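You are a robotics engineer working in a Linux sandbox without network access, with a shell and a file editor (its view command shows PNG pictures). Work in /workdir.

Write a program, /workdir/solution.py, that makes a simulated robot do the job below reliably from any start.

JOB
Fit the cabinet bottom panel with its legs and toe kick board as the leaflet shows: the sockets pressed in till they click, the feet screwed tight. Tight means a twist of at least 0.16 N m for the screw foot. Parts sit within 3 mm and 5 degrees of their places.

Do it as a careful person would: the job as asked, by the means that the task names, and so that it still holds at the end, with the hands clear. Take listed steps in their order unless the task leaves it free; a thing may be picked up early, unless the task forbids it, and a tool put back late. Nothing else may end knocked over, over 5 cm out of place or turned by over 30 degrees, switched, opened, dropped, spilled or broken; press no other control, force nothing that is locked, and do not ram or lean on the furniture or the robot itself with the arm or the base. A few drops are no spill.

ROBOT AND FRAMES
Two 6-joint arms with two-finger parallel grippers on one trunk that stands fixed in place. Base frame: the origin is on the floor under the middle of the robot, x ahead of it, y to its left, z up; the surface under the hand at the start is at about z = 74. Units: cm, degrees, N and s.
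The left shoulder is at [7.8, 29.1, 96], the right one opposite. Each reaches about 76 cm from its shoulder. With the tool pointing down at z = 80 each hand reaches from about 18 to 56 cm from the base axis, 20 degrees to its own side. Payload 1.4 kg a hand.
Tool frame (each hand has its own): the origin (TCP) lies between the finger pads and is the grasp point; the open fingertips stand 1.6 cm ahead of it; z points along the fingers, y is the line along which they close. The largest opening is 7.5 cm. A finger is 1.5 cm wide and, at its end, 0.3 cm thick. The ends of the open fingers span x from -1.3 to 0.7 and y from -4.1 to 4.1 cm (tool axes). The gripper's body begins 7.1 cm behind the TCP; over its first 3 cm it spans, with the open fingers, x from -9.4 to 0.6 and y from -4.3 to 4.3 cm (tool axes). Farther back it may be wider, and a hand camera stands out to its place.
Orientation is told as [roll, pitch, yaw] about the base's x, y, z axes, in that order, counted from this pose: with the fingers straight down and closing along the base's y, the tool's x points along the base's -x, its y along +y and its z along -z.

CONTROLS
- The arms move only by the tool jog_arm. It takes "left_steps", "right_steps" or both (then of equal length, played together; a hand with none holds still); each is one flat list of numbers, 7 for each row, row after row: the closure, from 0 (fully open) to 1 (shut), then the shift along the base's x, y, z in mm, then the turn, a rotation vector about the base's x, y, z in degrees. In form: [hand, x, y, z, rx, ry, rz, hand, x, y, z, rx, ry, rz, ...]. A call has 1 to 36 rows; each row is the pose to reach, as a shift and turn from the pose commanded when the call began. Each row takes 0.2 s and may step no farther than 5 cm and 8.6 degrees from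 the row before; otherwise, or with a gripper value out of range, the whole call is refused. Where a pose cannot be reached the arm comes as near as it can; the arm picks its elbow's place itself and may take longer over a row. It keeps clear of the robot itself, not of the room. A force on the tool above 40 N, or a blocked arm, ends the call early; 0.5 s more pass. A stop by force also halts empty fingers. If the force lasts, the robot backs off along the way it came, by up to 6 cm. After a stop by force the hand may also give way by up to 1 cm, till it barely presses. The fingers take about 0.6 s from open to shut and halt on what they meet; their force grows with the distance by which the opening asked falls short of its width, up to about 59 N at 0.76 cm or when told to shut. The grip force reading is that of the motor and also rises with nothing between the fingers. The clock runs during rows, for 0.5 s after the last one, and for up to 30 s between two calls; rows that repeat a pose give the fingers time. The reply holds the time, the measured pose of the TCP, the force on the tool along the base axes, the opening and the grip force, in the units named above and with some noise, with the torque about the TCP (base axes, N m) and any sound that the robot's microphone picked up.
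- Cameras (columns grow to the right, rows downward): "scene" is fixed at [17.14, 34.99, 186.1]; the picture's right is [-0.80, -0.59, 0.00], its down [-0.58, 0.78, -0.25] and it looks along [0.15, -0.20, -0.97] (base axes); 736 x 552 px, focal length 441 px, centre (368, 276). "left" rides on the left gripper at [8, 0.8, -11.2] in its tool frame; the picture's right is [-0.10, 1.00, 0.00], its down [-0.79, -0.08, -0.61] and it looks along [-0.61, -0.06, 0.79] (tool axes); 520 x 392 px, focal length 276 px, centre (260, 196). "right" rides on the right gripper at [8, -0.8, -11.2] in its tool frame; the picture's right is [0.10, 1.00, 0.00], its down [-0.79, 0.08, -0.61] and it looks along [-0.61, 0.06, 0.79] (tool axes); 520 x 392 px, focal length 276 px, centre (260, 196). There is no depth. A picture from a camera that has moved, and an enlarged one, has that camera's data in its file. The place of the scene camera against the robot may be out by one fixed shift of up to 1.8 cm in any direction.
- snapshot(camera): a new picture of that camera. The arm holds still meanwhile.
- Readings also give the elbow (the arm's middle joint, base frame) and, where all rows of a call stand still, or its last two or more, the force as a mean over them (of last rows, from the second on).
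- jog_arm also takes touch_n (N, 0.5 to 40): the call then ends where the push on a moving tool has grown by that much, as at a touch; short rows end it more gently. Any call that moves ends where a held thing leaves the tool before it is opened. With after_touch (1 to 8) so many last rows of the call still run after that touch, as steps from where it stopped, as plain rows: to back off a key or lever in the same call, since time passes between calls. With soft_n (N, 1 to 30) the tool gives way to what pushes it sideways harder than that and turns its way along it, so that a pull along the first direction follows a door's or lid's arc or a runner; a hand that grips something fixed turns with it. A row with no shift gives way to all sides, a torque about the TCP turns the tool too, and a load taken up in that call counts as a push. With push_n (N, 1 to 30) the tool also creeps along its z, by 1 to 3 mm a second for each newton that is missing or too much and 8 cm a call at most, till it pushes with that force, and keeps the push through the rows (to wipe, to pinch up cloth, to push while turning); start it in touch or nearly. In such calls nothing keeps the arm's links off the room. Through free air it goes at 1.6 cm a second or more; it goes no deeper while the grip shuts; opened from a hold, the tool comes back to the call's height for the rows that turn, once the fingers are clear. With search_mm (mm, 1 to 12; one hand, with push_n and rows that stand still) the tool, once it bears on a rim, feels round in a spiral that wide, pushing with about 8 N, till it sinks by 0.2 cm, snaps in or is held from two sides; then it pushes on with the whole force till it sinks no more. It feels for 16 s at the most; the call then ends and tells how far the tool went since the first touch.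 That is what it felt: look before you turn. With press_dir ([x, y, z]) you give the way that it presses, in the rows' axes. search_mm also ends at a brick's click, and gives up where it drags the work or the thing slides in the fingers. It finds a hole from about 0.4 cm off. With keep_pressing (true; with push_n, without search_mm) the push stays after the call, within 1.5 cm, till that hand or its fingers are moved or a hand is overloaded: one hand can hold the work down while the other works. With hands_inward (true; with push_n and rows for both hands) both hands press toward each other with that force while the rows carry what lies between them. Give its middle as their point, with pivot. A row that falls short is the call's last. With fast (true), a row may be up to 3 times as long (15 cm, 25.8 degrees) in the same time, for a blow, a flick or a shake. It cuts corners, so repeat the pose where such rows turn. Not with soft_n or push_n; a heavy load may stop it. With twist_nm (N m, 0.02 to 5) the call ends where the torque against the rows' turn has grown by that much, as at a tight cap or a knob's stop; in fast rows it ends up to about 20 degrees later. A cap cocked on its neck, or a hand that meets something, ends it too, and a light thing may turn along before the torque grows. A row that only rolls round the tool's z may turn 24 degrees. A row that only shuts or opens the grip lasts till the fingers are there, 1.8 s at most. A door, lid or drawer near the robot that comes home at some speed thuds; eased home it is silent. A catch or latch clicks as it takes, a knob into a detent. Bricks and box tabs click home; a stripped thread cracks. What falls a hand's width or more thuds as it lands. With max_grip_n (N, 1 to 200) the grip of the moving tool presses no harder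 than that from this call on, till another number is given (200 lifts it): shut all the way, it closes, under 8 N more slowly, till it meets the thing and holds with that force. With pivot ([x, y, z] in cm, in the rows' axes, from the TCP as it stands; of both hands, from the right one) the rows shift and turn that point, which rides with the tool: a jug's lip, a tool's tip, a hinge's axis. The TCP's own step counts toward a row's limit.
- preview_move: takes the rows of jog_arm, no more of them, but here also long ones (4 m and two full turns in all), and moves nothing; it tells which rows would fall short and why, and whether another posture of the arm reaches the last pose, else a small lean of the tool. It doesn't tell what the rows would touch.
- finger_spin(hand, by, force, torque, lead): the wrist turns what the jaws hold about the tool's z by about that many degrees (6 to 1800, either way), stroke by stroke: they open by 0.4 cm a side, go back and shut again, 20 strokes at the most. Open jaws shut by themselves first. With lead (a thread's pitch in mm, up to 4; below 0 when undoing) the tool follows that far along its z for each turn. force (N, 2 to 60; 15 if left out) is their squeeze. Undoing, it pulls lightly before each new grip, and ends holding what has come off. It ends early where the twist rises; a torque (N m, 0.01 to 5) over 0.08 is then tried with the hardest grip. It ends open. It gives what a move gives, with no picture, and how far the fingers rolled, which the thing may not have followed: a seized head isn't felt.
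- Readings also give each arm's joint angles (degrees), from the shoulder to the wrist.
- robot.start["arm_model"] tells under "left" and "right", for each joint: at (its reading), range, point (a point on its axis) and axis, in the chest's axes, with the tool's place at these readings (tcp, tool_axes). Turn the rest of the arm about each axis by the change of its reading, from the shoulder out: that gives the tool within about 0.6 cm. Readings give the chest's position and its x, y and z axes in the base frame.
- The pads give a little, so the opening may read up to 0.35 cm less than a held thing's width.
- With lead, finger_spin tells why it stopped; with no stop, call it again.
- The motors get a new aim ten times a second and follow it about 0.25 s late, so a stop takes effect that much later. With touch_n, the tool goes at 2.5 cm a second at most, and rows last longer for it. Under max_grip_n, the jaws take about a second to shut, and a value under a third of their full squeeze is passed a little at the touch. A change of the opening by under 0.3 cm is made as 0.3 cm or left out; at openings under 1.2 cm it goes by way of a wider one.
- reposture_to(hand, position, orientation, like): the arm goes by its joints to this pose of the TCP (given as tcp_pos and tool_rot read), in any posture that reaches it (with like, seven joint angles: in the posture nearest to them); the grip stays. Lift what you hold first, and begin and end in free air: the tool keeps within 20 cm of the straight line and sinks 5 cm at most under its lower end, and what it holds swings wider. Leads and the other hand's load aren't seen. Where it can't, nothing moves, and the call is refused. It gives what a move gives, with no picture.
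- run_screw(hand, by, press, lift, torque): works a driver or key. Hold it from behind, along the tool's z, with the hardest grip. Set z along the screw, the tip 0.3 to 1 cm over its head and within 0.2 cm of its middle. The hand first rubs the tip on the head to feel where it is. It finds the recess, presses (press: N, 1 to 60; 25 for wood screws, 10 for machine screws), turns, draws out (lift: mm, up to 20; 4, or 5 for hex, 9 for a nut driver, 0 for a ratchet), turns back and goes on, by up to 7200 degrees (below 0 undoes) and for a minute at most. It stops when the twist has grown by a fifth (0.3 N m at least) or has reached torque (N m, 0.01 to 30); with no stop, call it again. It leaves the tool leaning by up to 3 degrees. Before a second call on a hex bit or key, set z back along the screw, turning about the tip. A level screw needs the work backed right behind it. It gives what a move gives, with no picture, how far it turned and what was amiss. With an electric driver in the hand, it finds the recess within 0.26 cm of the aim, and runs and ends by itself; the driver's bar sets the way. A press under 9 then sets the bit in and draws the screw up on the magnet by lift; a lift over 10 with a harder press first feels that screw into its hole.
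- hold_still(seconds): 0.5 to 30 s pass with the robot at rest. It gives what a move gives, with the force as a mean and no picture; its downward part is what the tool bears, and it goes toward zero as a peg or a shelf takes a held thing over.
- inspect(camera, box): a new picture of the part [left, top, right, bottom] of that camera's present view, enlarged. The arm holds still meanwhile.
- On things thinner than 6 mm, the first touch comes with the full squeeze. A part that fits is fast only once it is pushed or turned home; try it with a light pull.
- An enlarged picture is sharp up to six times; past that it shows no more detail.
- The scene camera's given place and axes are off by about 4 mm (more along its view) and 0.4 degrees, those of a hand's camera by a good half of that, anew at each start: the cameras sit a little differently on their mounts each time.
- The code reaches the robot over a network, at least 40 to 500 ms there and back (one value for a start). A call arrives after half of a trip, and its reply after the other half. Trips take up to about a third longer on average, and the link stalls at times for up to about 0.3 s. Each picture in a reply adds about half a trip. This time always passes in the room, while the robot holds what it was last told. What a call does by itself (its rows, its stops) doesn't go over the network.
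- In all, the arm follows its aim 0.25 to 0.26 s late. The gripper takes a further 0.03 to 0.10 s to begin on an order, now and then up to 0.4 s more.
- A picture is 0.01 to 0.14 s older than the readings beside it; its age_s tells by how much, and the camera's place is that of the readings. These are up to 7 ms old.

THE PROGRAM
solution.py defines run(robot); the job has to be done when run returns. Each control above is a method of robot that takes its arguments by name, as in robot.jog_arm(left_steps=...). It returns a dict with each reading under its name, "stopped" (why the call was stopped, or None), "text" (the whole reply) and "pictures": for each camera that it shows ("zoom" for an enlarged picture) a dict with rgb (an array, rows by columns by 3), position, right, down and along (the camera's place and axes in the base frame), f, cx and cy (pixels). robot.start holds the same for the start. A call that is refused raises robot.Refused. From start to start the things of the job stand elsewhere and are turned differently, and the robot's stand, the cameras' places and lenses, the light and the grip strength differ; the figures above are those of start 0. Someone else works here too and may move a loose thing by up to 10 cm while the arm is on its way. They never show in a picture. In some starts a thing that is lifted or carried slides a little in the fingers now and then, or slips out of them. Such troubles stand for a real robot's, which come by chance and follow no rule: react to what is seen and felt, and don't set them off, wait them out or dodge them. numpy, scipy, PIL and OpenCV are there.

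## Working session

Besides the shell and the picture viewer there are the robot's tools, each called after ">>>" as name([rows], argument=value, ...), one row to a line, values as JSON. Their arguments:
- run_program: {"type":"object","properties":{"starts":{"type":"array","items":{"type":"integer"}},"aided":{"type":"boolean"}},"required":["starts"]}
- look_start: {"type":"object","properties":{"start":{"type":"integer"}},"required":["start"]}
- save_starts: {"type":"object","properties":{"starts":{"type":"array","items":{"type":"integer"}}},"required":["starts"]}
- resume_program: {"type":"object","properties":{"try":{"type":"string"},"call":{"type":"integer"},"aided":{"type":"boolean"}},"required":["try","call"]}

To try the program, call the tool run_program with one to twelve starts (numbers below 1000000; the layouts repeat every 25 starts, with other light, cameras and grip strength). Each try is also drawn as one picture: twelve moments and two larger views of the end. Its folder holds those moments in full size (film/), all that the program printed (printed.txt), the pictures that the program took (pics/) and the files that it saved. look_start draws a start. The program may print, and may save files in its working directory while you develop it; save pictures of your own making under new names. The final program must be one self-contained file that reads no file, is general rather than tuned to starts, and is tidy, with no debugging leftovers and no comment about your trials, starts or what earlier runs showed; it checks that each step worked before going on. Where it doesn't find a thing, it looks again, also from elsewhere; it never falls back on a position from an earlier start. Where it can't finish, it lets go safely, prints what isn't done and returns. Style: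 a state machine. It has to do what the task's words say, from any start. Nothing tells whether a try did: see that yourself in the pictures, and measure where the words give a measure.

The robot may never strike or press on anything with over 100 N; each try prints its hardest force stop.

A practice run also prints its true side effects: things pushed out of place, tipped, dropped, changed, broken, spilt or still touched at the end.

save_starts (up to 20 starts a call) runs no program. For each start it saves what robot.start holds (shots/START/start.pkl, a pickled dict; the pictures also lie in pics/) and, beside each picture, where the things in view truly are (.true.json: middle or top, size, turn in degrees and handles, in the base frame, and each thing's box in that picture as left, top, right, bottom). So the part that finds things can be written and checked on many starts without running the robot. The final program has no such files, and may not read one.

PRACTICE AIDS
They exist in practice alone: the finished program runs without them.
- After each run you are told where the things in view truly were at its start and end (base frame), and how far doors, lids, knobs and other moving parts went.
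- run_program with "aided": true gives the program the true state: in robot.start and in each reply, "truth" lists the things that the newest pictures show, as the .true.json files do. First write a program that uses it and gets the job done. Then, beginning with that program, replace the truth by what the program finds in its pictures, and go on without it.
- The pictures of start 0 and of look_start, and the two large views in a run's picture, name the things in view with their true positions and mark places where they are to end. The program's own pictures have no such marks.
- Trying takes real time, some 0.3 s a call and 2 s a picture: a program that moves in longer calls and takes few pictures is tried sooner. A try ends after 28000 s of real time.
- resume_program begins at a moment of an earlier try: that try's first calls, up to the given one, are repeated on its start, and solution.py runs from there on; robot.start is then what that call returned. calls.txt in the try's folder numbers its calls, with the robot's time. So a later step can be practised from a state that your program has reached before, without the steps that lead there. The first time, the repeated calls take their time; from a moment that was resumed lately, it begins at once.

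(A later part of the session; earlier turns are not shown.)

```bash
cd /workdir && wc -l src/*.py dev/*.py && cat dev/mk.sh && cat dev/guard.py && cat dev/dbg.py
```

```text
    18 src/00_head.py
    76 src/10_geometry.py
    94 src/20_shapes.py
    77 src/25_parts.py
   184 src/30_vision.py
   252 src/40_arm.py
   239 src/50_plan.py
   136 src/60_survey.py
   272 src/65_world.py
   145 src/68_grip.py
   655 src/70_job.py
   112 dev/base0.py
    60 dev/cal1.py
    31 dev/cal2.py
     7 dev/data.py
    93 dev/dbg.py
    42 dev/dims.py
    15 dev/dims2.py
    29 dev/dims3.py
    24 dev/e1.py
    30 dev/e2.py
    33 dev/e3.py
    18 dev/e4.py
    16 dev/e5.py
     7 dev/ed.py
    15 dev/fing.py
    11 dev/fr.py
    10 dev/fr2.py
    25 dev/guard.py
    20 dev/kin0.py
    27 dev/lib.py
    27 dev/log.py
    26 dev/m_panel.py
    61 dev/mock.py
     9 dev/t1.py
    10 dev/t_ik.py
    85 dev/x0.py
    39 dev/x1.py
    19 dev/x2.py
    31 dev/x3.py
    11 dev/x4.py
    35 dev/x5.py
  3126 total
#!/bin/bash
# usage: mk.sh "left=11, t=900"
cd /workdir; (cat src/*.py dev/dbg.py; echo "STOP.update($1)"; cat dev/guard.py) > solution.py; python -m py_compile solution.py && echo built; python -m pyflakes solution.py 2>/dev/null | head
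def _experiments():
    if STOP.get('noscrew'):
        def screw(self):
            self.steps.pop(0); return State.CHOOSE
        Job.screw = screw
    if STOP.get('steps'): STEPS[:] = [STEPS[k] for k in STOP['steps']]
    if STOP.get('again'):
        plain = Job.verify_board
        def verify_board(self):
            state = plain(self)
            if not self.steps and STOP['again']:
                STOP['again'] -= 1; self.steps.append((BOARDS, 2)); self.world.loose.append(self.world.fitted.pop(('board', 2)))
                self.part.examined, self.part.read_from, self.part.set_downs = False, [], 1
            return state
        Job.verify_board = verify_board
def run(robot):
    import traceback, glob
    _experiments()
    robot = Spy(robot); t0 = time.process_time()
    try:
        if STOP.get('resume'): revive(robot, STOP['resume']).run(State.CHOOSE)
        else: Job(robot).run()
    except Enough: print('stopped early')
    except Exception: debug(traceback.format_exc()); print('EXC', traceback.format_exc()[-200:])
    debug('cpu %.0f' % (time.process_time() - t0))


# ---- development aids
import os, pickle, time
np.set_printoptions(precision=2, suppress=True, linewidth=200)
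_LOG = None
CLOCK = {'t': 0, 'n': 0}
def debug(*a):
    global _LOG
    if os.path.exists('src'):
        return print(*a)
    if _LOG is None:
        _LOG = open('out.txt', 'w')
    print('[%d %.0f]' % (CLOCK['n'], CLOCK['t']), *a, file=_LOG, flush=True)
class Spy:
    def __init__(s, robot):
        s._r = robot; s.start = robot.start; s.Refused = robot.Refused; s.last = robot.start
    def __getattr__(s, name):
        def call(**k):
            r = getattr(s._r, name)(**k); CLOCK['n'] += 1; CLOCK['t'] = r.get('time_s', CLOCK['t']); s.last = r
            if r.get('truth') is not None and 'pictures' in r and r['pictures']: s.truth = CLOCK['truth'] = r['truth']
            extra = {a: b for a, b in r.items() if not a.startswith(('left', 'right', 'chest', 'text', 'time_s', 'pictures', 'truth', 'both')) and b is not None}
            extra = {a: b for a, b in extra.items() if 'joints allow' not in a and not a.startswith(('stopped in', 'stops so'))}
            if extra and name not in ('snapshot', 'inspect'): debug('   reply', name, extra)
            return r
        return call
def keep(tag, view, items, hidden=None):
    "saves an overlay picture"
    if os.path.exists('src'): return
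    im = (255 * (view.rgb / 255) ** .6).astype('uint8')[..., ::-1].copy()
    hidden = view.hidden if hidden is None else hidden
    im[(hidden > 0) & (cv2.erode(hidden, np.ones((3, 3), 'uint8')) == 0)] = (255, 120, 0)
    k = 2 if im.shape[1] < 600 else 1.5
    im = cv2.resize(im, None, fx=k, fy=k, interpolation=cv2.INTER_CUBIC)
    for sh, T in items:
        P, _, ol = sh.seen_from(apply(inv(T), view.eye))
        for p, s in zip(view.project(apply(T, P)) * k - .5, ol):
            if abs(p).max() < 5000: cv2.circle(im, tuple(int(x) for x in p * 8), 7, (0, 0, 255) if s else (0, 255, 0), -1, cv2.LINE_AA, 3)
    cv2.imwrite('k%04d_%s.jpg' % (CLOCK['n'], tag), im, [1, 85])
    if tag in STOP.get('views', ()):
        names = {id(v): n for n, v in globals().items() if isinstance(v, Shape)}; names.update({id(k.sunk): k.name + ' sunk' for k in ALL_KINDS.values()})
        stash('V' + tag, dict(frame=view.frame, focal=view.focal, centre=view.centre, white=view.white, rgb=view.rgb.astype('uint8'), hidden=np.packbits(view.hidden), mask=np.packbits(hidden), items=[(names.get(id(s)), T) for s, T in items], truth=CLOCK.get('truth')))
def stash(tag, obj):
    if not os.path.exists('src'): pickle.dump(obj, open('s%04d_%s.pkl' % (CLOCK['n'], tag), 'wb'))
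def why_short(arm, path, width, load, obstacles):
    tools = np.array([true_tool(arm.side, joints, arm.errors) for joints in path])
    points, radii = robot_points(arm.side, tools, width)
    if load is not None:
        points, radii = np.concatenate([points, apply(tools, load)], 1), np.r_[radii, np.zeros(len(load))]
    things = obstacles.supports + obstacles.others
    gaps = clearance(points, radii, things, table=True); k = 1 + gaps[1:-1].argmin()
    names = {id(v): n for n, v in globals().items() if isinstance(v, Shape)}
    g = min((float(clearance(points[k], radii, [t])), names.get(id(t[0]), '?')) for t in things)
    ball = np.argmin(clearance(points[k][:, None], radii[:, None], things))
    return 'k%d gap %.1f ends %.1f %.1f %s ball %d at %s' % (k, gaps[k], gaps[0], gaps[-1], g[1], ball, points[k][ball])
TRUE_NAMES = {'leg socket': 'socket', 'plinth leg': 'leg', 'kick clip': 'clip', 'screw foot': 'foot', 'toe kick board': 'board', 'leg holder': 'leg holder', 'socket holder': 'socket holder', 'cabinet bottom panel': 'panel'}
ALL_KINDS = {k.name: k for k in [SOCKETS, LEGS, CLIPS, FEET, BOARDS] + HOLDERS}
def truth_of(job, part, frame=None):
    T = getattr(job.robot, 'truth', None) or []
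    mid = apply(part.frame if frame is None else frame, part.kind.shape.middle)
    mine = [t for t in T if TRUE_NAMES.get(t['name']) == part.kind.name]
    if not mine: return ''
    t = min(mine, key=lambda t: norm(np.array(t['centre']) - mid)); P = [p for p in T if p['name'].startswith('cab')]
    return 'TRUE %s yaw %s tilt %s' % (t['centre'], t['yaw'], t['tilt']) + (' panel %s %s' % (P[0]['centre'][:2], P[0]['yaw']) if P else '')
def truth_all(job):
    T = getattr(job.robot, 'truth', None) or []
    return 'TRUE ' + ' '.join('%s %s %s' % (t['name'][-5:], t['centre'], t['yaw']) for t in T if t['name'] in ('kick clip', 'toe kick board', 'cabinet bottom panel'))
def show_world(job, views):
    w = job.world
    for p in w.loose: debug('  W', p.kind.name, p.middle, 'yaw %.0f lean %.0f' % (yaw_of(p.frame), lean_of(p.frame)), p.sunk)
    debug('  missing', {k: w.missing(v) for k, v in ALL_KINDS.items() if w.missing(v)})
    if views: keep('world', views[-1], [t for p in w.loose for t in p.things] + [(PANEL, w.panel)] + w.fixtures[1:])
    if not w.fitted: stash('W', (w.panel, [(p.kind.name, p.frame, p.sunk) for p in w.loose], w.fixtures[1][1], w.table))
def _part(p): return dict(vars(p), kind=p.kind.name)
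def _unpart(d):
    p = Part(ALL_KINDS[d['kind']], d['frame']); vars(p).update(d); p.kind = ALL_KINDS[d['kind']]; return p
class Enough(BaseException): pass
STOP = {}
def checkpoint(job, state):
    if state is State.CHOOSE:
        w = job.world
        stash('J', dict(arms=[{k: v for k, v in vars(a).items() if k != 'robot'} for a in job.arms], scene=(job.scene.correction, job.scene.white),
                        panel=w.panel, grid=w.grid, table=w.table, leaflet=w.fixtures[1][1], loose=[_part(p) for p in w.loose],
                        fitted={k: _part(p) for k, p in w.fitted.items()}, left=len(job.steps), lumps=[T for _, T in w.lumps], steps=[(k.name, s) for k, s in job.steps], arm=job.arms.index(job.arm), clock=dict(CLOCK)))
        if len(job.steps) <= STOP.get('left', -1): raise Enough()
    if CLOCK['t'] > STOP.get('t', 1e9) or job.setbacks > STOP.get('setbacks', 99): raise Enough()
def revive(robot, f):
    D = pickle.load(open(f, 'rb')); job = Job(robot)
    for a, d in zip(job.arms, D['arms']): vars(a).update(d); a.ordered = d.get('ordered', a.aim)
    job.scene.correction, job.scene.white = D['scene']; w = job.world = World(D['panel']); w.grid, w.table = D['grid'], D['table']
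    w.fixtures[1] = (LEAFLET, D['leaflet']); w.loose = [_unpart(p) for p in D['loose']]; w.fitted = {k: _unpart(p) for k, p in D['fitted'].items()}
    w.lumps = [(LUMP, T) for T in D.get('lumps', [])]; job.steps = [(ALL_KINDS[k], s) for k, s in D['steps']] if 'steps' in D else job.steps[len(job.steps) - D['left']:]; job.arm = job.arms[D['arm']]; job.calibrated = list(job.arms); CLOCK.update(D['clock'])
    return job
```

```bash
cd /workdir && cat src/70_job.py
```

```text
# ---------------------------------------------------------------- the job

State = Enum('State', 'FIND_PANEL CALIBRATE SURVEY CHOOSE READ_TENON MEASURE_BOARD APPROACH GRASP CARRY SET_DOWN '
                      'LINE_UP ENTER PRESS_HOME VERIFY VERIFY_BOARD SCREW RECOVER FINISH DONE')
STEPS = ([(kind, station) for kind in (SOCKETS, LEGS) for station in range(4)] + [(CLIPS, 2), (CLIPS, 3)]
         + [(FEET, station) for station in range(4)] + [(BOARDS, 2)])
UNDERNEATH = {'leg': 'socket', 'clip': 'leg', 'foot': 'leg'}
MOST_SETBACKS, MOST_STATES, MOST_SEARCHES, MOST_ENTRIES = 25, 1200, 3, 6
TIGHT_TWIST = 0.4


class Job:
    """The state machine: each state is a method that returns the next state."""

    def __init__(self, robot):
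        self.robot, self.scene = robot, SceneCamera(robot)
        self.arms = [Arm(robot, 'left'), Arm(robot, 'right')]
        self.world, self.steps, self.calibrated = None, list(STEPS), []
        self.arm, self.part, self.move, self.grip = self.arms[0], None, None, None
        self.searches, self.entries, self.setbacks, self.trouble = 0, 0, 0, ''
        self.lost_at, self.views = None, []

    def run(self, state=State.FIND_PANEL):
        for count in itertools.count():
            debug('==', state.name, self.steps[:1] and (self.steps[0][0].name, self.steps[0][1]))
            checkpoint(self, state)
            if state is State.DONE:
                return
            if count == MOST_STATES:
                state = self.give_up('it takes too many tries')
            try:
                state = getattr(self, state.name.lower())()
            except (Setback, self.robot.Refused) as trouble:
                debug('SETBACK', trouble)
                self.setbacks += 1
                if state is State.FINISH:
                    self.report()
                    return
                state = State.RECOVER if self.setbacks < MOST_SETBACKS else self.give_up(str(trouble))

    def give_up(self, reason):
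        self.trouble = reason
        return State.FINISH

    def report(self):
        for kind, station in self.steps:
            print(f'Not done: {kind.name}' + ('' if kind is BOARDS else f' at station {station + 1}'))
        print(f'Gave up: {self.trouble}' if self.steps else 'All parts are fitted.')

    # ---- getting about

    def obstacles(self):
        return self.world.obstacles(self.grip and self.grip.part)

    def park(self, arm):
        if not arm.parked:
            arm.open_to(FULL_OPENING)
            travel(arm, arm.parking, self.obstacles())
            arm.parked = True

    def use(self, arm):
        """One arm works at a time."""
        self.park(self.arms[1 - self.arms.index(arm)])
        self.arm = arm

    def look_at(self, point, distances=(34, 40), slant=20, bearing=None, across=np.zeros(3)):
        """A hand camera's view of a point, about slant degrees off the vertical; None if neither hand gets there.

        bearing: the side from which to look.  across: a direction that is to lie along the picture's width.
        """
        for arm in sorted(self.calibrated, key=lambda arm: -arm.side * point[1] - 10 * (arm is self.arm)):
            tools = viewpoints(arm, point, distances, self.obstacles(), TABLE_Z + 16)
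            if len(tools):
                cameras, joints = tools @ camera_in_tool(arm.side), arm.joints_near(tools)
                rays = cameras[:, :3, 3] - point
                wanted = UP if bearing is None else (rot_about('z', bearing) @ rot_about('y', slant))[:, 2]
                costs = (np.maximum(np.degrees(np.arccos(0.9999 * unit(rays) @ wanted)), slant * (bearing is None)) - norm(rays) / 2
                         + abs(joints - arm.joints).max(1) / 5 + abs(joints[:, 5]) / 8 - 200 * abs(cameras[:, :3, 0] @ across))
                self.use(arm)
                arm.open_to(FULL_OPENING)
                travel(arm, tools[costs.argmin()], self.obstacles())
                return arm.look()
        return None

    def scene_view(self, point):
        """The scene camera's enlarged view round a point, with the arms marked as hiding things."""
        view = self.scene.zoom(point, 44)
        for arm in self.arms:
            arm.mark_in(view)
        return view

    def see_panel(self, view):
        """The panel's pose as this view has it, or None; the world follows if it has moved."""
        world = self.world
        things = world.things(self.grip and self.grip.part) + ([(self.part.kind.shape, self.grip.frame)] if self.grip else [])
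        hidden = view.mask(things, 3)
        found = fit(view, PANEL, world.panel, [0.3, 0.3, 0.2, 0.25, 0.25, 0.5], hidden, 0.7)
        if found.support < 0.6:
            guess, _ = best_match(view, PANEL, turned(PANEL, world.panel, range(-12, 13, 3)), 10, hidden)
            wide = fit(view, PANEL, upright(guess, PANEL_Z), [1, 1, 0.2, 0.25, 0.25, 3], hidden, 1.2)
            found = wide if wide.support > found.support + 0.15 else found
        debug('  panel', step_between(world.panel, found.frame), '%.2f %.2f %.2f' % found[2:])
        keep('panel', view, [(PANEL, found.frame)], hidden)
        if found.support < 0.35:
            return None
        world.place_panel(found.frame)
        return found.frame

    def see_board(self, guess):
        """The board's pose near its seat, as the scene camera has it against the panel; None if it doesn't show."""
        view = self.scene_view(self.world.panel[:3, 3] + 4 * UP)
        if self.see_panel(view) is None:
            return None
        hidden = self.world.hiding(view, BOARD, guess, self.part)
        start, _ = best_match(view, BOARD, [guess @ pose([along, 0, 0]) for along in np.arange(-4, 4.1, 0.5)], 0.7, hidden)
        found = fit(view, BOARD, start, [1, 0.5, 0.03, 0.2, 0.2, 1.5], hidden, 0.7, guess[:3, :3])
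        debug('  board', step_between(guess, found.frame), '%.2f %.2f %.2f' % found[2:], 'info %.0f' % (guess[:3, 0] @ found.information[:3, :3] @ guess[:3, 0]), step_between(self.world.seats(BOARDS, 2)[0], found.frame), truth_all(self))
        keep('board', view, [(BOARD, found.frame), (PANEL, self.world.panel)], hidden)
        return found.frame if found.support > 0.5 and found.score > 0.4 else None

    def lose(self, part, view=None):
        if part in self.world.loose:
            self.world.loose.remove(part)
        self.lost_at, self.views = part.middle, [view] if view else []
        return State.SURVEY

    # ---- finding out where things are

    def find_panel(self):
        for attempt in range(4):
            for arm in self.arms:
                arm.reposture(joints_for(arm.side, turn('z', 8 * attempt * arm.side) @ arm.parking))
                arm.parked = True
            panel = self.scene.find_panel()
            if panel is not None:
                self.world = World(panel)
                return State.CALIBRATE
        return self.give_up('the panel is not to be seen')

    def calibrate(self):
        for arm in self.arms:
            if arm not in self.calibrated:
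                self.use(arm)
                if not calibrate(arm, self.world.panel, self.obstacles(), []):
                    self.world = None
                    raise Setback(f'the {arm.name} camera does not find the panel')
                self.calibrated.append(arm)
        return State.SURVEY

    def survey(self):
        """Looks over the table till all things are found, beginning where the last one was lost."""
        world, first = self.world, self.world.fixtures[1][0] is UNSEEN
        points = [world.panel[:3, 3] + [x, side * y, 0] for side in (-1, 1) for x, y in ((-12, 17), (12, 17), (12, 41), (-12, 41))]
        views, self.views = self.views, []
        if first:
            views = [view for view in map(self.look_at, points) if view]
            for arm in self.arms:
                self.park(arm)
            views.append(self.scene.look())
            world.find_table(views)
            world.find_leaflet(views[-1])
            world.update(views)
        start = world.panel[:3, 3] if self.lost_at is None else self.lost_at
        points += [start] * 2 + [world.panel[:3, 3] + [x, y, 0] for x, y in ((-18, 0), (17, 0), (0, 28), (0, -28), (0, 54), (0, -54))]
        for count, point in enumerate(sorted(points, key=lambda point: norm(point - start))):
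            if not any(world.missing(kind) for kind, _ in self.steps):
                break
            view = self.look_at(point, (26, 32), 25 + 8 * self.searches, 100 * self.searches + 180 * count + 90)
            if view:
                views = views[-5:] + [view]
                self.see_panel(view)
                if len(views) > 1:
                    world.update(views)
        self.searches = self.searches + 1 if any(world.missing(kind) for kind, _ in self.steps) else 0
        self.lost_at = None
        show_world(self, views)
        return State.CHOOSE

    def read_tenon(self):
        """Finds how a standing leg's tenon is turned, from its holder or from the side."""
        part, world = self.part, self.world
        if part.sunk and world.parts(HOLDERS[0]):
            part.frame = upright(pose(part.frame[:3, 3], world.parts(HOLDERS[0])[0].frame[:3, :3]), part.frame[2, 3])
            part.examined = True
            return State.CHOOSE
        point, choices = apply(part.frame, [0, 0, 1.5]), []
        others = world.things(part) + world.supports()
        for arm in self.arms:
            tools = viewpoints(arm, point, (20, 25, 30, 36), self.obstacles(), TABLE_Z + 9)
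            for tool, eye in zip(tools, (tools @ camera_in_tool(arm.side))[:, :3, 3]):
                slant = np.degrees(np.arccos(unit(eye - point)[2]))
                choices.append((max(52 - slant, 0) + abs(arm.joints_near(tool) - arm.joints).max() / 10 + norm(eye - point) / 5
                                + 8 * (arm is not self.move.arm) + 20 * sum(norm(eye - tried) < 12 for tried in part.read_from), arm, tool, eye))
        sights = apply(part.frame, [[x, y, 0.3] for x, y in rectangle(1.8, 1.8)] + [[0, 0, 5]])
        for _, arm, tool, eye in sorted(choices, key=lambda choice: choice[0]):
            if not any(shape.blocks(apply(inv(at), eye), apply(inv(at), sights), norm(sights - eye) - 0.5).any() for shape, at in others):
                self.use(arm)
                arm.open_to(FULL_OPENING)
                travel(arm, tool, self.obstacles())
                view = arm.look()
                view = arm.zoom(view, part.middle, 11)
                found = read_tenon(view, part.frame, world.hiding(view, LEG, part.frame, part))
                debug('  tenon', step_between(part.frame, found.frame), yaw_of(found.frame), '%.2f %.2f %.2f' % found[2:], truth_of(self, part))
                keep('tenon', view, [(LEG, found.frame)])
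                if found.score < 0.35:
                    return self.lose(part, view)
                part.frame = upright(found.frame, part.frame[2, 3]) if lean_of(found.frame) < 4 else found.frame
                part.read_from.append(eye)
                part.examined = found.support > 0.6 or len(part.read_from) > 2
                return State.CHOOSE
        part.read_from.append(point)
        return State.CHOOSE

    def measure_board(self):
        """Finds the board's ends and the side with the brackets, from above."""
        part, world, tries = self.part, self.world, len(self.part.read_from)
        bearing = yaw_of(part.frame) + 180 * tries + 90 if tries else None
        view = self.look_at(part.middle + 4 * UP, (28, 33, 38), 12 * bool(tries), bearing, part.frame[:3, 0]) or self.scene_view(part.middle)
        hidden = world.hiding(view, BOARD, part.frame, part)
        guess, _ = best_match(view, BOARD, turned(BOARD, part.frame, range(-6, 7, 2)), 6, hidden)
        found = fit(view, BOARD, guess, [1, 1, 0.5, 0.2, 0.2, 8], hidden, 0.8)
        debug('  measure', step_between(part.frame, found.frame), '%.2f %.2f %.2f' % found[2:], apply(found.frame, BOARD.middle), truth_of(self, part))
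        keep('measure', view, [(BOARD, found.frame)], hidden)
        if found.score < 0.4 or found.support < 0.4:
            return self.lose(part, view)
        part.frame = upright(found.frame, max(found.frame[2, 3], TABLE_Z))
        part.frame, plain = world.facing([view], part)
        debug('  yaw %.1f' % yaw_of(part.frame))
        part.read_from.append(view.eye)
        part.examined = (plain > 0.5 and found.cover > 0.85) or tries > 1
        if part.examined and not part.set_downs:
            world.lumps.append((LUMP, upright(part.frame, TABLE_Z)))
        return State.CHOOSE

    # ---- moving a part

    def choose(self):
        """Decides which part is moved next, with which hand, and where to."""
        if not self.steps:
            return State.FINISH
        world, (kind, station) = self.world, self.steps[0]
        if (kind.name, station) in world.fitted:
            self.part = world.fitted[kind.name, station]
            return State.SCREW
        if not world.parts(kind):
            return State.SURVEY if self.searches < MOST_SEARCHES else self.give_up(f'no {kind.name} is to be found')
        choice = (kind is LEGS and self.rescue()) or world.best_move(self.arms, world.parts(kind), world.seats(kind, station))
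        choice = choice or self.clear_way(world.parts(kind))
        if not choice:
            self.searches += 1
            if self.searches > MOST_SEARCHES:
                return self.give_up(f'no {kind.name} can be reached')
            return [self.lose(part) for part in world.parts(kind)][0]
        self.part, self.move = choice
        debug('  move', self.part.kind.name, self.part.middle, 'lean %.0f' % lean_of(self.part.frame), self.part.sunk, self.move.arm.name, self.move.hold[:4], 'tilt %.0f cost %.1f' % (lean_of(self.part.frame @ self.move.grip @ turn('x', 180)), self.move.cost), self.move.final, self.move.target[:3, 3])
        if self.move.final and kind is LEGS and not self.part.examined:
            return State.READ_TENON
        return State.MEASURE_BOARD if self.part.kind is BOARDS and not self.part.examined else State.APPROACH

    def rescue(self):
        """A part that has to be brought forward before the legs stand in the way, and its move."""
        for part in self.world.loose:
            if part.kind.holds and not part.handy:
                part.handy = part.set_downs > 1 or not self.world.endangered(self.arms, part)
                move = not part.handy and self.world.aside(self.arms, part, self.world.obstacles(part))
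                if move:
                    return part, move
        return None

    def clear_way(self, wanted):
        """A thing that lies close to one of the wanted parts, and the move that takes it aside."""
        def gap(other):
            return min(norm(apply(other.frame, other.kind.shape.points) - part.middle).min() for part in wanted if part is not other)

        others = [other for other in self.world.loose if other.kind.holds and [other] != wanted and other.set_downs < 3]
< truncated lines 278-361 >
        return State.LINE_UP if self.move.final else State.SET_DOWN

    def set_down(self):
        grip, part, world = self.grip, self.part, self.world
        if grip.hold.pad != PAST_TIPS:
            grip.refit(grip.arm.look(), world)
            grip.arm.line(grip.tool_for(0.7))
            if grip.press(-0.1, 2, 5, (0, 0)) > 0.5 and len(world.lumps) < 5 and grip.goal is not part.frame:
                world.lumps.append((LUMP, pose(apply(grip.goal, part.kind.shape.middle) * [1, 1, 0] + TABLE_Z * UP)))
                grip.arm.line(shifted(grip.arm.tool, LIFT * UP))
                self.redirect(direct=False)
                return State.CARRY
        grip.let_go()
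        self.grip = None
        part.frame, part.sunk, part.examined, part.read_from, part.shunned = grip.goal, False, False, [], []
        part.set_downs += 1
        view = self.arm.look()
        score, _ = world.evidence([view], part.shape, part.frame, part)
        debug('  put %.2f' % score, part.middle, truth_of(self, part))
        keep('put', view, [(part.shape, part.frame)])
        return State.CHOOSE if score > 0.5 or part.kind is BOARDS else self.lose(part, view)

    # ---- fitting a part

    def line_up(self):
        """Holds the part just over its seat, as a camera sees both."""
        grip, world, (kind, station) = self.grip, self.world, self.steps[0]
        seat, hover = inv(world.panel) @ self.move.target, grip.entry.touch + (1.0 if kind is BOARDS else 0.6)
        under = world.fitted.get((UNDERNEATH.get(kind.name), station))
        grip.arm.settle()
        for look in range(3):
            view = grip.arm.look()
            grip.refit(view, world)
            panel = self.follow_board() if kind is BOARDS else self.see_panel(view)
            grip.goal = (world.panel if panel is None else panel) @ seat
            self.move = self.move._replace(target=world.panel @ seat)
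            if under:
                grip.goal = shifted(grip.goal, self.mouth_shift(view, under, grip.goal))
            off = grip.offset - np.r_[hover * UP, 0, 0, 0]
            debug('  off', off, truth_of(self, grip.part, grip.frame))
            if look and norm(off[:3]) < 0.5 and norm(off[3:]) < 3:
                break
            if norm(off[:2]) > 1.5 and off[2] < 1.5:
                grip.arm.line(shifted(grip.arm.tool, 1.5 * UP))
                return State.CARRY
            grip.arm.line(*[grip.tool_for(hover + up) for up in (0.6 * off[2], 0)[int(off[2] < 1):]])
            grip.check()
        return State.ENTER

    def follow_board(self):
        """Takes from the scene camera how the board lies in the fingers, since the hand's camera sees neither end."""
        frame = self.see_board(self.grip.frame)
        if frame is not None:
            self.grip.held = inv(self.arm.tool) @ frame

    def mouth_shift(self, view, under, goal):
        """How far the top of the socket or leg that takes the held part lies beside the goal's axis."""
        shape = under.shape
        guess = pose(goal[:3, 3] + (under.frame[2, 3] - self.move.target[2, 3]) * UP, under.frame[:3, :3])
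        things = [thing for thing in self.world.things(under) if thing[0].colour == 'black' and norm(thing[1][:2, 3] - guess[:2, 3]) > 2]
        hidden = view.mask(things + [(self.part.kind.shape, self.grip.frame)], 3)
        found = fit(view, shape, guess, [0.15, 0.15, 0.03, 1.5, 1.5, 0.2] if under.kind is LEGS else [0.15, 0.15, 0.03, 0.2, 0.2, 1], hidden, 0.4)
        shift = (apply(found.frame, shape.corners.max(0) * UP) - goal[:3, 3]) * [1, 1, 0]
        debug('  mouth', shift, step_between(guess, found.frame), '%.2f %.2f %.2f' % found[2:])
        keep('mouth', view, [(shape, found.frame), (self.part.kind.shape, self.grip.frame)], hidden)
        return shift if found.support > 0.4 else np.zeros(3)

    def enter(self):
        """Feels the part into its hole."""
        grip, kind, entry = self.grip, self.part.kind, self.grip.entry
        yaw = {'socket': 2 + self.entries / 2, 'leg': 6 + self.entries, 'board': 0.5}.get(kind.name, 0)
        ways, grip.arm.heard = grip.dips(self.obstacles()), ''
        way = ways[self.entries // 2 % len(ways)]
        if grip.feel_rim(way):
            if kind is SOCKETS and not self.entries:
                grip.spiral((0.15, 0.6), (0, 3), yaw, 24)
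            elif kind is SOCKETS or self.entries % 2:
                grip.spiral((0.8 + 0.08 * self.entries, 0.3), (1.5, 3), yaw, 33)
            else:
                grip.tilt_in(way, yaw)
                if grip.offset[2] > entry.inside:
                    grip.spiral((0.55, 0.3), (3, 3), yaw, 14)
        if norm(grip.offset[:2]) < 1.0:
            grip.press(max(grip.offset[2] - 0.3, entry.touch - 1), entry.force)
        inside = grip.offset[2] < entry.inside and norm(grip.offset[:2]) < 0.9 and (kind is not FEET or grip.offset[2] > 0.7)
        debug('  ENTRY', kind.name, self.entries, '%.2f' % grip.offset[2], 'IN' if inside else 'OUT', grip.arm.heard)
        return State.PRESS_HOME if inside or (kind is SOCKETS and grip.arm.heard) else self.draw_back('does not go in')

    def draw_back(self, trouble):
        """Lifts the part off its hole for another try."""
        self.grip.press(self.grip.entry.touch + 1.3, 0, 8)
        self.entries += 1
        if self.entries >= MOST_ENTRIES:
            raise Setback(f'the {self.part.kind.name} {trouble}')
        return State.LINE_UP

    def press_home(self):
        grip, kind = self.grip, self.part.kind
        if kind is SOCKETS:
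            for force in (18, 23, 27, 31, 35):
                if grip.arm.aim_known and not grip.arm.heard:
                    grip.press(grip.offset[2], force)
            if not grip.arm.heard:
                return self.draw_back('does not click')
        elif kind is not FEET:
            for force in (2, 2, 2, 2, 4, 7, 12):
                if grip.offset[2] > 0.25:
                    grip.press(max(grip.offset[2] - 2, -0.2), force)
            if grip.offset[2] > 0.45:
                return self.draw_back('does not go home')
        if kind is CLIPS:
            self.true_clip()
        elif kind is BOARDS:
            self.true_board()
        grip.let_go()
        self.grip = None
        return State.VERIFY_BOARD if kind is BOARDS else State.VERIFY

    def true_board(self):
        """Swings the held board on its clips till its ends are flush with the panel."""
        grip, height, place = self.grip, self.grip.offset[2], self.grip.offset[:2]
        for _ in range(5):
            frame = self.see_board(grip.frame)
            error = 0 if frame is None else (inv(self.world.seats(BOARDS, 2)[0]) @ frame)[0, 3]
            if abs(error) < 0.07:
                return
            place = place - np.clip(error, -0.6, 0.6) * grip.goal[:2, 0]
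            grip.press(height, 0.3, 2, place)

    def true_clip(self):
        """Turns the held clip till its eye points straight to the front."""
        grip, world = self.grip, self.world
        for _ in range(4):
            view = grip.arm.look()
            grip.refit(view, world)
            self.see_panel(view)
            error = wrapped(yaw_of(grip.frame) - yaw_of(world.panel) - 180)
            debug('  clip error %.1f' % error, truth_of(self, grip.part, grip.frame))
            if abs(error) < 0.7:
                return
            grip.goal = grip.goal @ turn('z', -error)
            grip.press(grip.offset[2], 0.5, 2)

    def verify(self):
        """Looks whether the part sits on its seat."""
        part, world, (kind, station) = self.part, self.world, self.steps[0]
        seat, clicked = inv(world.panel) @ self.move.target, kind is SOCKETS and self.arm.heard
        raised = pose(1.25 * UP * (kind is FEET))
        for bearing in (None, 90, -90):
            view = self.arm.look() if bearing is None else self.look_at(part.middle, (26, 32), 45, bearing)
            if view:
                self.see_panel(view)
                part.frame, part.sunk = world.panel @ seat @ raised, bool(kind.sunk)
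                score, weight = world.evidence([view], part.shape, part.frame, part)
                debug('  verify %.2f %.2f' % (score, weight), part.middle, truth_of(self, part))
                keep('verify', view, [(kind.shape, part.frame)])
                if clicked or score > 0.45:
                    world.loose.remove(part)
                    world.fitted[kind.name, station] = part
                    if kind is not FEET:
                        self.steps.pop(0)
                    return State.CHOOSE
        return self.lose(part)

    def verify_board(self):
        """Looks, with the hands clear, whether the board stands on its seat."""
        part, world = self.part, self.world
        for arm in self.arms:
            self.park(arm)
        part.frame = world.seats(BOARDS, 2)[0]
        frame = self.see_board(part.frame)
        if frame is None:
            return self.lose(part)
        error = step_between(world.seats(BOARDS, 2)[0], frame)
        if norm(error[:2]) < 0.2 and abs(error[5]) < 1:
            world.loose.remove(part)
            world.fitted['board', 2] = part
            self.steps.pop(0)
            return State.CHOOSE
        part.frame, part.examined, part.seated = frame, True, abs(error[:3] @ frame[:3, 1]) < 0.3 and abs(error[5]) < 1
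        self.setbacks += 1
        return State.CHOOSE if self.setbacks < MOST_SETBACKS else self.give_up('the board does not stay in its place')

    def screw(self):
        """Turns a foot in, stroke by stroke, and tightens it."""
        part, world, (kind, station) = self.part, self.world, self.steps[0]
        arm, grips = choose_stroke(self.arms, part.frame, world.obstacles(part))
        if not arm:
            choice = self.clear_way([part])
            if not choice:
                return self.give_up('there is no room to turn a foot')
            self.part, self.move = choice
            return State.APPROACH
        hold, point = FEET.holds[0], part.frame[:3, 3]
        self.use(arm)
        arm.open_to(hold.width + hold.play)
        travel(arm, backed_off(part.frame @ grips[0]), self.obstacles())
        view = arm.look()
        self.see_panel(view)
        hidden = world.hiding(view, part.shape, part.frame, part)
        found = fit(view, part.shape, part.frame, [0.3, 0.3, 0.2, 1, 1, 0.1], hidden, 0.6)
        debug('  stroke', arm.name, 7.5 * (len(grips) - 1), 'tilt %.0f' % lean_of(grips[0] @ turn('x', 180)), step_between(part.frame, found.frame), '%.2f %.2f %.2f' % found[2:])
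        keep('foot', view, [(FOOT, found.frame)], hidden)
        foot = shifted(part.frame, (found.frame[:3, 3] - part.frame[:3, 3]) * [0.5, 0.5, 0] * (found.support > 0.5))
        lowest = world.seats(kind, station)[0][2, 3]

        def aims(tools, force):
            return [arm.aim_for(foot @ tool, -force * UP, foot[:3, 3]) for tool in tools]

        arm.line(backed_off(foot @ grips[0], 0.5), foot @ grips[0])
        free_twist, turns = 0.1, 0.0
        while turns < 9:
            arm.work_fingers(0)
            if not grips_something(arm, hold):
                raise Setback('the fingers missed the foot')
            stopped = arm.play(aims(grips[1:], 3), twist_nm=0.25)
            reached = int(np.argmin([norm(step_between(foot @ grip, arm.tool)[3:]) for grip in grips]))
            turns += reached * 7.5 / 360
            debug('  turned %.2f' % turns, 'twist', arm.twist, step_between(foot @ grips[reached], arm.tool), 'F %.1f' % arm.pressing(), arm.width, stopped and stopped[:60])
            if stopped and self.tighten(foot, max(TIGHT_TWIST, free_twist + 0.28)):
                arm.work_fingers(hold.width + hold.play)
                arm.line(backed_off(arm.tool))
                part.frame = shifted(part.frame, (lowest - part.frame[2, 3]) * UP)
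                self.steps.pop(0)
                return State.CHOOSE
            free_twist = free_twist if stopped else arm.twist
            part.frame = shifted(part.frame, -min(0.2 * reached * 7.5 / 360, part.frame[2, 3] - lowest) * UP)
            foot[2, 3] = part.frame[2, 3]
            arm.open_to(6.0)
            arm.play(aims([grips[reached]] * 2, 0))
            if arm.play(aims(grips[reached::-2], 0) + aims(grips[:1], 0), fast=True):
                raise Setback('the hand was stopped on its way round the foot')
            arm.settle()
        del world.fitted[kind.name, station]
        world.loose.append(part)
        raise Setback('the foot does not get tight')

    def tighten(self, foot, twist):
        """Turns the held foot on by single degrees; whether the twist has come up."""
        arm = self.arm
        tool, point = arm.tool, pose(foot[:3, 3])
        for angle in range(1, 22):
            arm.play([arm.aim_for(point @ turn('z', -angle) @ inv(point) @ tool, -min(4 * angle, 8) * UP, foot[:3, 3])])
            debug('  tighten', angle, arm.twist, 'F %.1f' % arm.pressing(), step_between(tool, arm.tool))
            if arm.twist >= twist:
                arm.play([arm.joints_at(arm.tool)] * 2)
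                return True
        return False

    # ---- after a setback, and at the end

    def recover(self):
        """Gets the hand clear; a part that it still holds is put back, one that it has lost is looked for."""
        arm, grip, part = self.arm, self.grip, self.part
        if grip and grips_something(arm, grip.hold) and grip.part.failures < 2:
            part.failures += 1
            arm.line(shifted(arm.tool, LIFT * UP))
            arm.reposture(arm.aim)
            self.redirect(direct=False)
            return State.CARRY
        self.grip, arm.weight = None, 0.0
        place = grip and apply(grip.frame, part.kind.shape.middle)
        arm.work_fingers(min(max(arm.width, self.move.hold.width if self.move else 0) + 1.5, FULL_OPENING))
        arm.line(backed_off(arm.tool, 0.7 if arm.tool[2, 3] < TABLE_Z + 14 else 0.1))
        arm.reposture(arm.aim)
        if not self.world:
            self.calibrated = []
            return State.FIND_PANEL
        if len(self.calibrated) < 2:
            return State.CALIBRATE
        if grip:
            part.frame = grip.frame
            if self.move.final and norm((place - self.move.target[:3, 3])[:2]) < 2.5:
                arm.heard = ''
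                return State.VERIFY_BOARD if part.kind is BOARDS else State.VERIFY
        return self.lose(part) if part in self.world.loose else State.CHOOSE

    def finish(self):
        """Puts down what a hand still holds, takes the hands clear and tells what is left to do."""
        if self.grip:
            grip, self.grip.goal = self.grip, self.part.frame
            travel(grip.arm, grip.tool_for(LIFT), self.obstacles(), grip.load)
            grip.press(0, 2, 8, (0, 0))
            grip.let_go()
            self.grip = None
        if self.world:
            for arm in self.arms:
                self.park(arm)
        self.report()
        return State.DONE


def run(robot):
    Job(robot).run()
```

```bash
cd /workdir && sed -n 275,365p src/70_job.py
```

```text
            return min(norm(apply(other.frame, other.kind.shape.points) - part.middle).min() for part in wanted if part is not other)

        others = [other for other in self.world.loose if other.kind.holds and [other] != wanted and other.set_downs < 3]
        for other in sorted(others, key=gap):
            move = gap(other) < 14 and self.world.aside(self.arms, other, self.world.obstacles(other))
            if move:
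                return other, move
        return None

    def approach(self):
        """Brings the hand before the part and makes sure that it still lies there."""
        part, move, world = self.part, self.move, self.world
        self.use(move.arm)
        move.arm.open_to(move.hold.width + move.hold.play)
        travel(move.arm, backed_off(part.frame @ move.grip), self.obstacles())
        view, before = move.arm.look(), part.frame
        hidden = world.hiding(view, part.shape, part.frame, part)
        guess, _ = best_match(view, part.shape, [before], 1.5, hidden)
        if part.kind is BOARDS:
            guess = before @ pose([0, (inv(before) @ guess)[1, 3], 0])
            found = fit(view, BOARD, guess, [0.1, 1, 0.02, 0.5, 0.1, 4], hidden, 0.5, before[:3, :3])
        else:
            found = fit(view, part.shape, guess, ON_TABLE if lean_of(guess) % 170 < 3 else LYING, hidden)
        found = found._replace(frame=found.frame if part.kind.period else without_spin(found.frame, before))
        moved = step_between(before, found.frame)
        debug('  seen', moved, '%.2f %.2f %.2f' % found[2:], truth_of(self, part))
        keep('pick', view, [(part.shape, found.frame)], hidden)
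        if found.cover > 0.2 and (found.score < 0.4 or found.support < 0.35):
            return self.lose(part, view)
        part.frame = found.frame
        if norm(part.middle - apply(before, part.kind.shape.middle)) > 1.2 or norm(moved[3:]) > (3 if part.kind is BOARDS else 12):
            part.examined, part.seated, part.read_from = False, False, []
            return State.CHOOSE
        return State.GRASP

    def grasp(self):
        part, move, arm = self.part, self.move, self.arm
        tool = part.frame @ move.grip
        arm.line(backed_off(tool, 0.5), tool)
        miss = step_between(tool, arm.tool)
        if norm(miss[:3]) < 0.8:
            arm.work_fingers(0)
        debug('  grasp', miss, arm.width, step_between(tool, arm.tool))
        if norm(miss[:3]) >= 0.8 or not grips_something(arm, move.hold):
            part.shunned.append(tool)
            raise Setback(f'the fingers missed the {part.kind.name}')
        self.grip, self.entries = Grip(move, part), 0
        seated, part.seated = part.seated, False
        if seated and move.final:
            return State.PRESS_HOME
        if move.hold.pad == PAST_TIPS:
            arm.line(self.grip.tool_for())
            return State.SET_DOWN
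        arm.line(shifted(tool, LIFT * UP))
        self.grip.check()
        debug('  lifted', step_between(shifted(tool, LIFT * UP), arm.tool), 'F %.1f' % arm.pressing())
        if arm.pressing() < -3:
            raise Setback(f'the {part.kind.name} does not come free')
        part.sunk = False
        self.grip.refit(arm.look(), self.world)
        return State.CARRY

    def redirect(self, direct):
        """Gives the held part a new goal: its seat (if direct), a stop, or else the place that it came from."""
        grip, part, world, (kind, station) = self.grip, self.part, self.world, self.steps[0]
        held = self.move._replace(grip=inv(grip.held))
        if part.kind is kind:
            _, move = world.best_move(self.arms, [part], world.seats(kind, station), held, direct) or (part, None)
        else:
            move = world.aside(self.arms, part, world.obstacles(part), held)
        self.move = move or held._replace(target=part.frame, final=False)
        grip.goal = self.move.target
        debug('  replanned', self.move.final, grip.goal[:3, 3])

    def carry(self):
        """Takes the part over its goal, or to a stop if it has slid so that the hand can't work there."""
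        grip, arm = self.grip, self.grip.arm
        rise = self.part.kind.rise if self.move.final else LIFT
        tools, slid = grip.tool_for()[None], step_between(self.move.grip, inv(grip.held))
        if (norm(slid[:3]) > 0.7 or norm(slid[3:]) > 8) and np.isinf(
                posture_costs(arm, tools, rise) + crowding_costs(arm, tools, [grip.hold], rise, self.obstacles())):
            self.redirect(direct=not self.part.failures)
            rise = self.part.kind.rise if self.move.final else LIFT
        spare = [more for more in (2, 1.3, 0.6) if joint_margin(arm.joints_near(grip.tool_for(rise + more))) > 12]
        travel(arm, grip.tool_for(rise + max(spare, default=0)), self.obstacles(), grip.load)
        grip.check()
        debug('  arrived', step_between(grip.tool_for(rise + max(spare, default=0)), arm.tool), spare[:1], arm.joints)
        return State.LINE_UP if self.move.final else State.SET_DOWN

    def set_down(self):
        grip, part, world = self.grip, self.part, self.world
```

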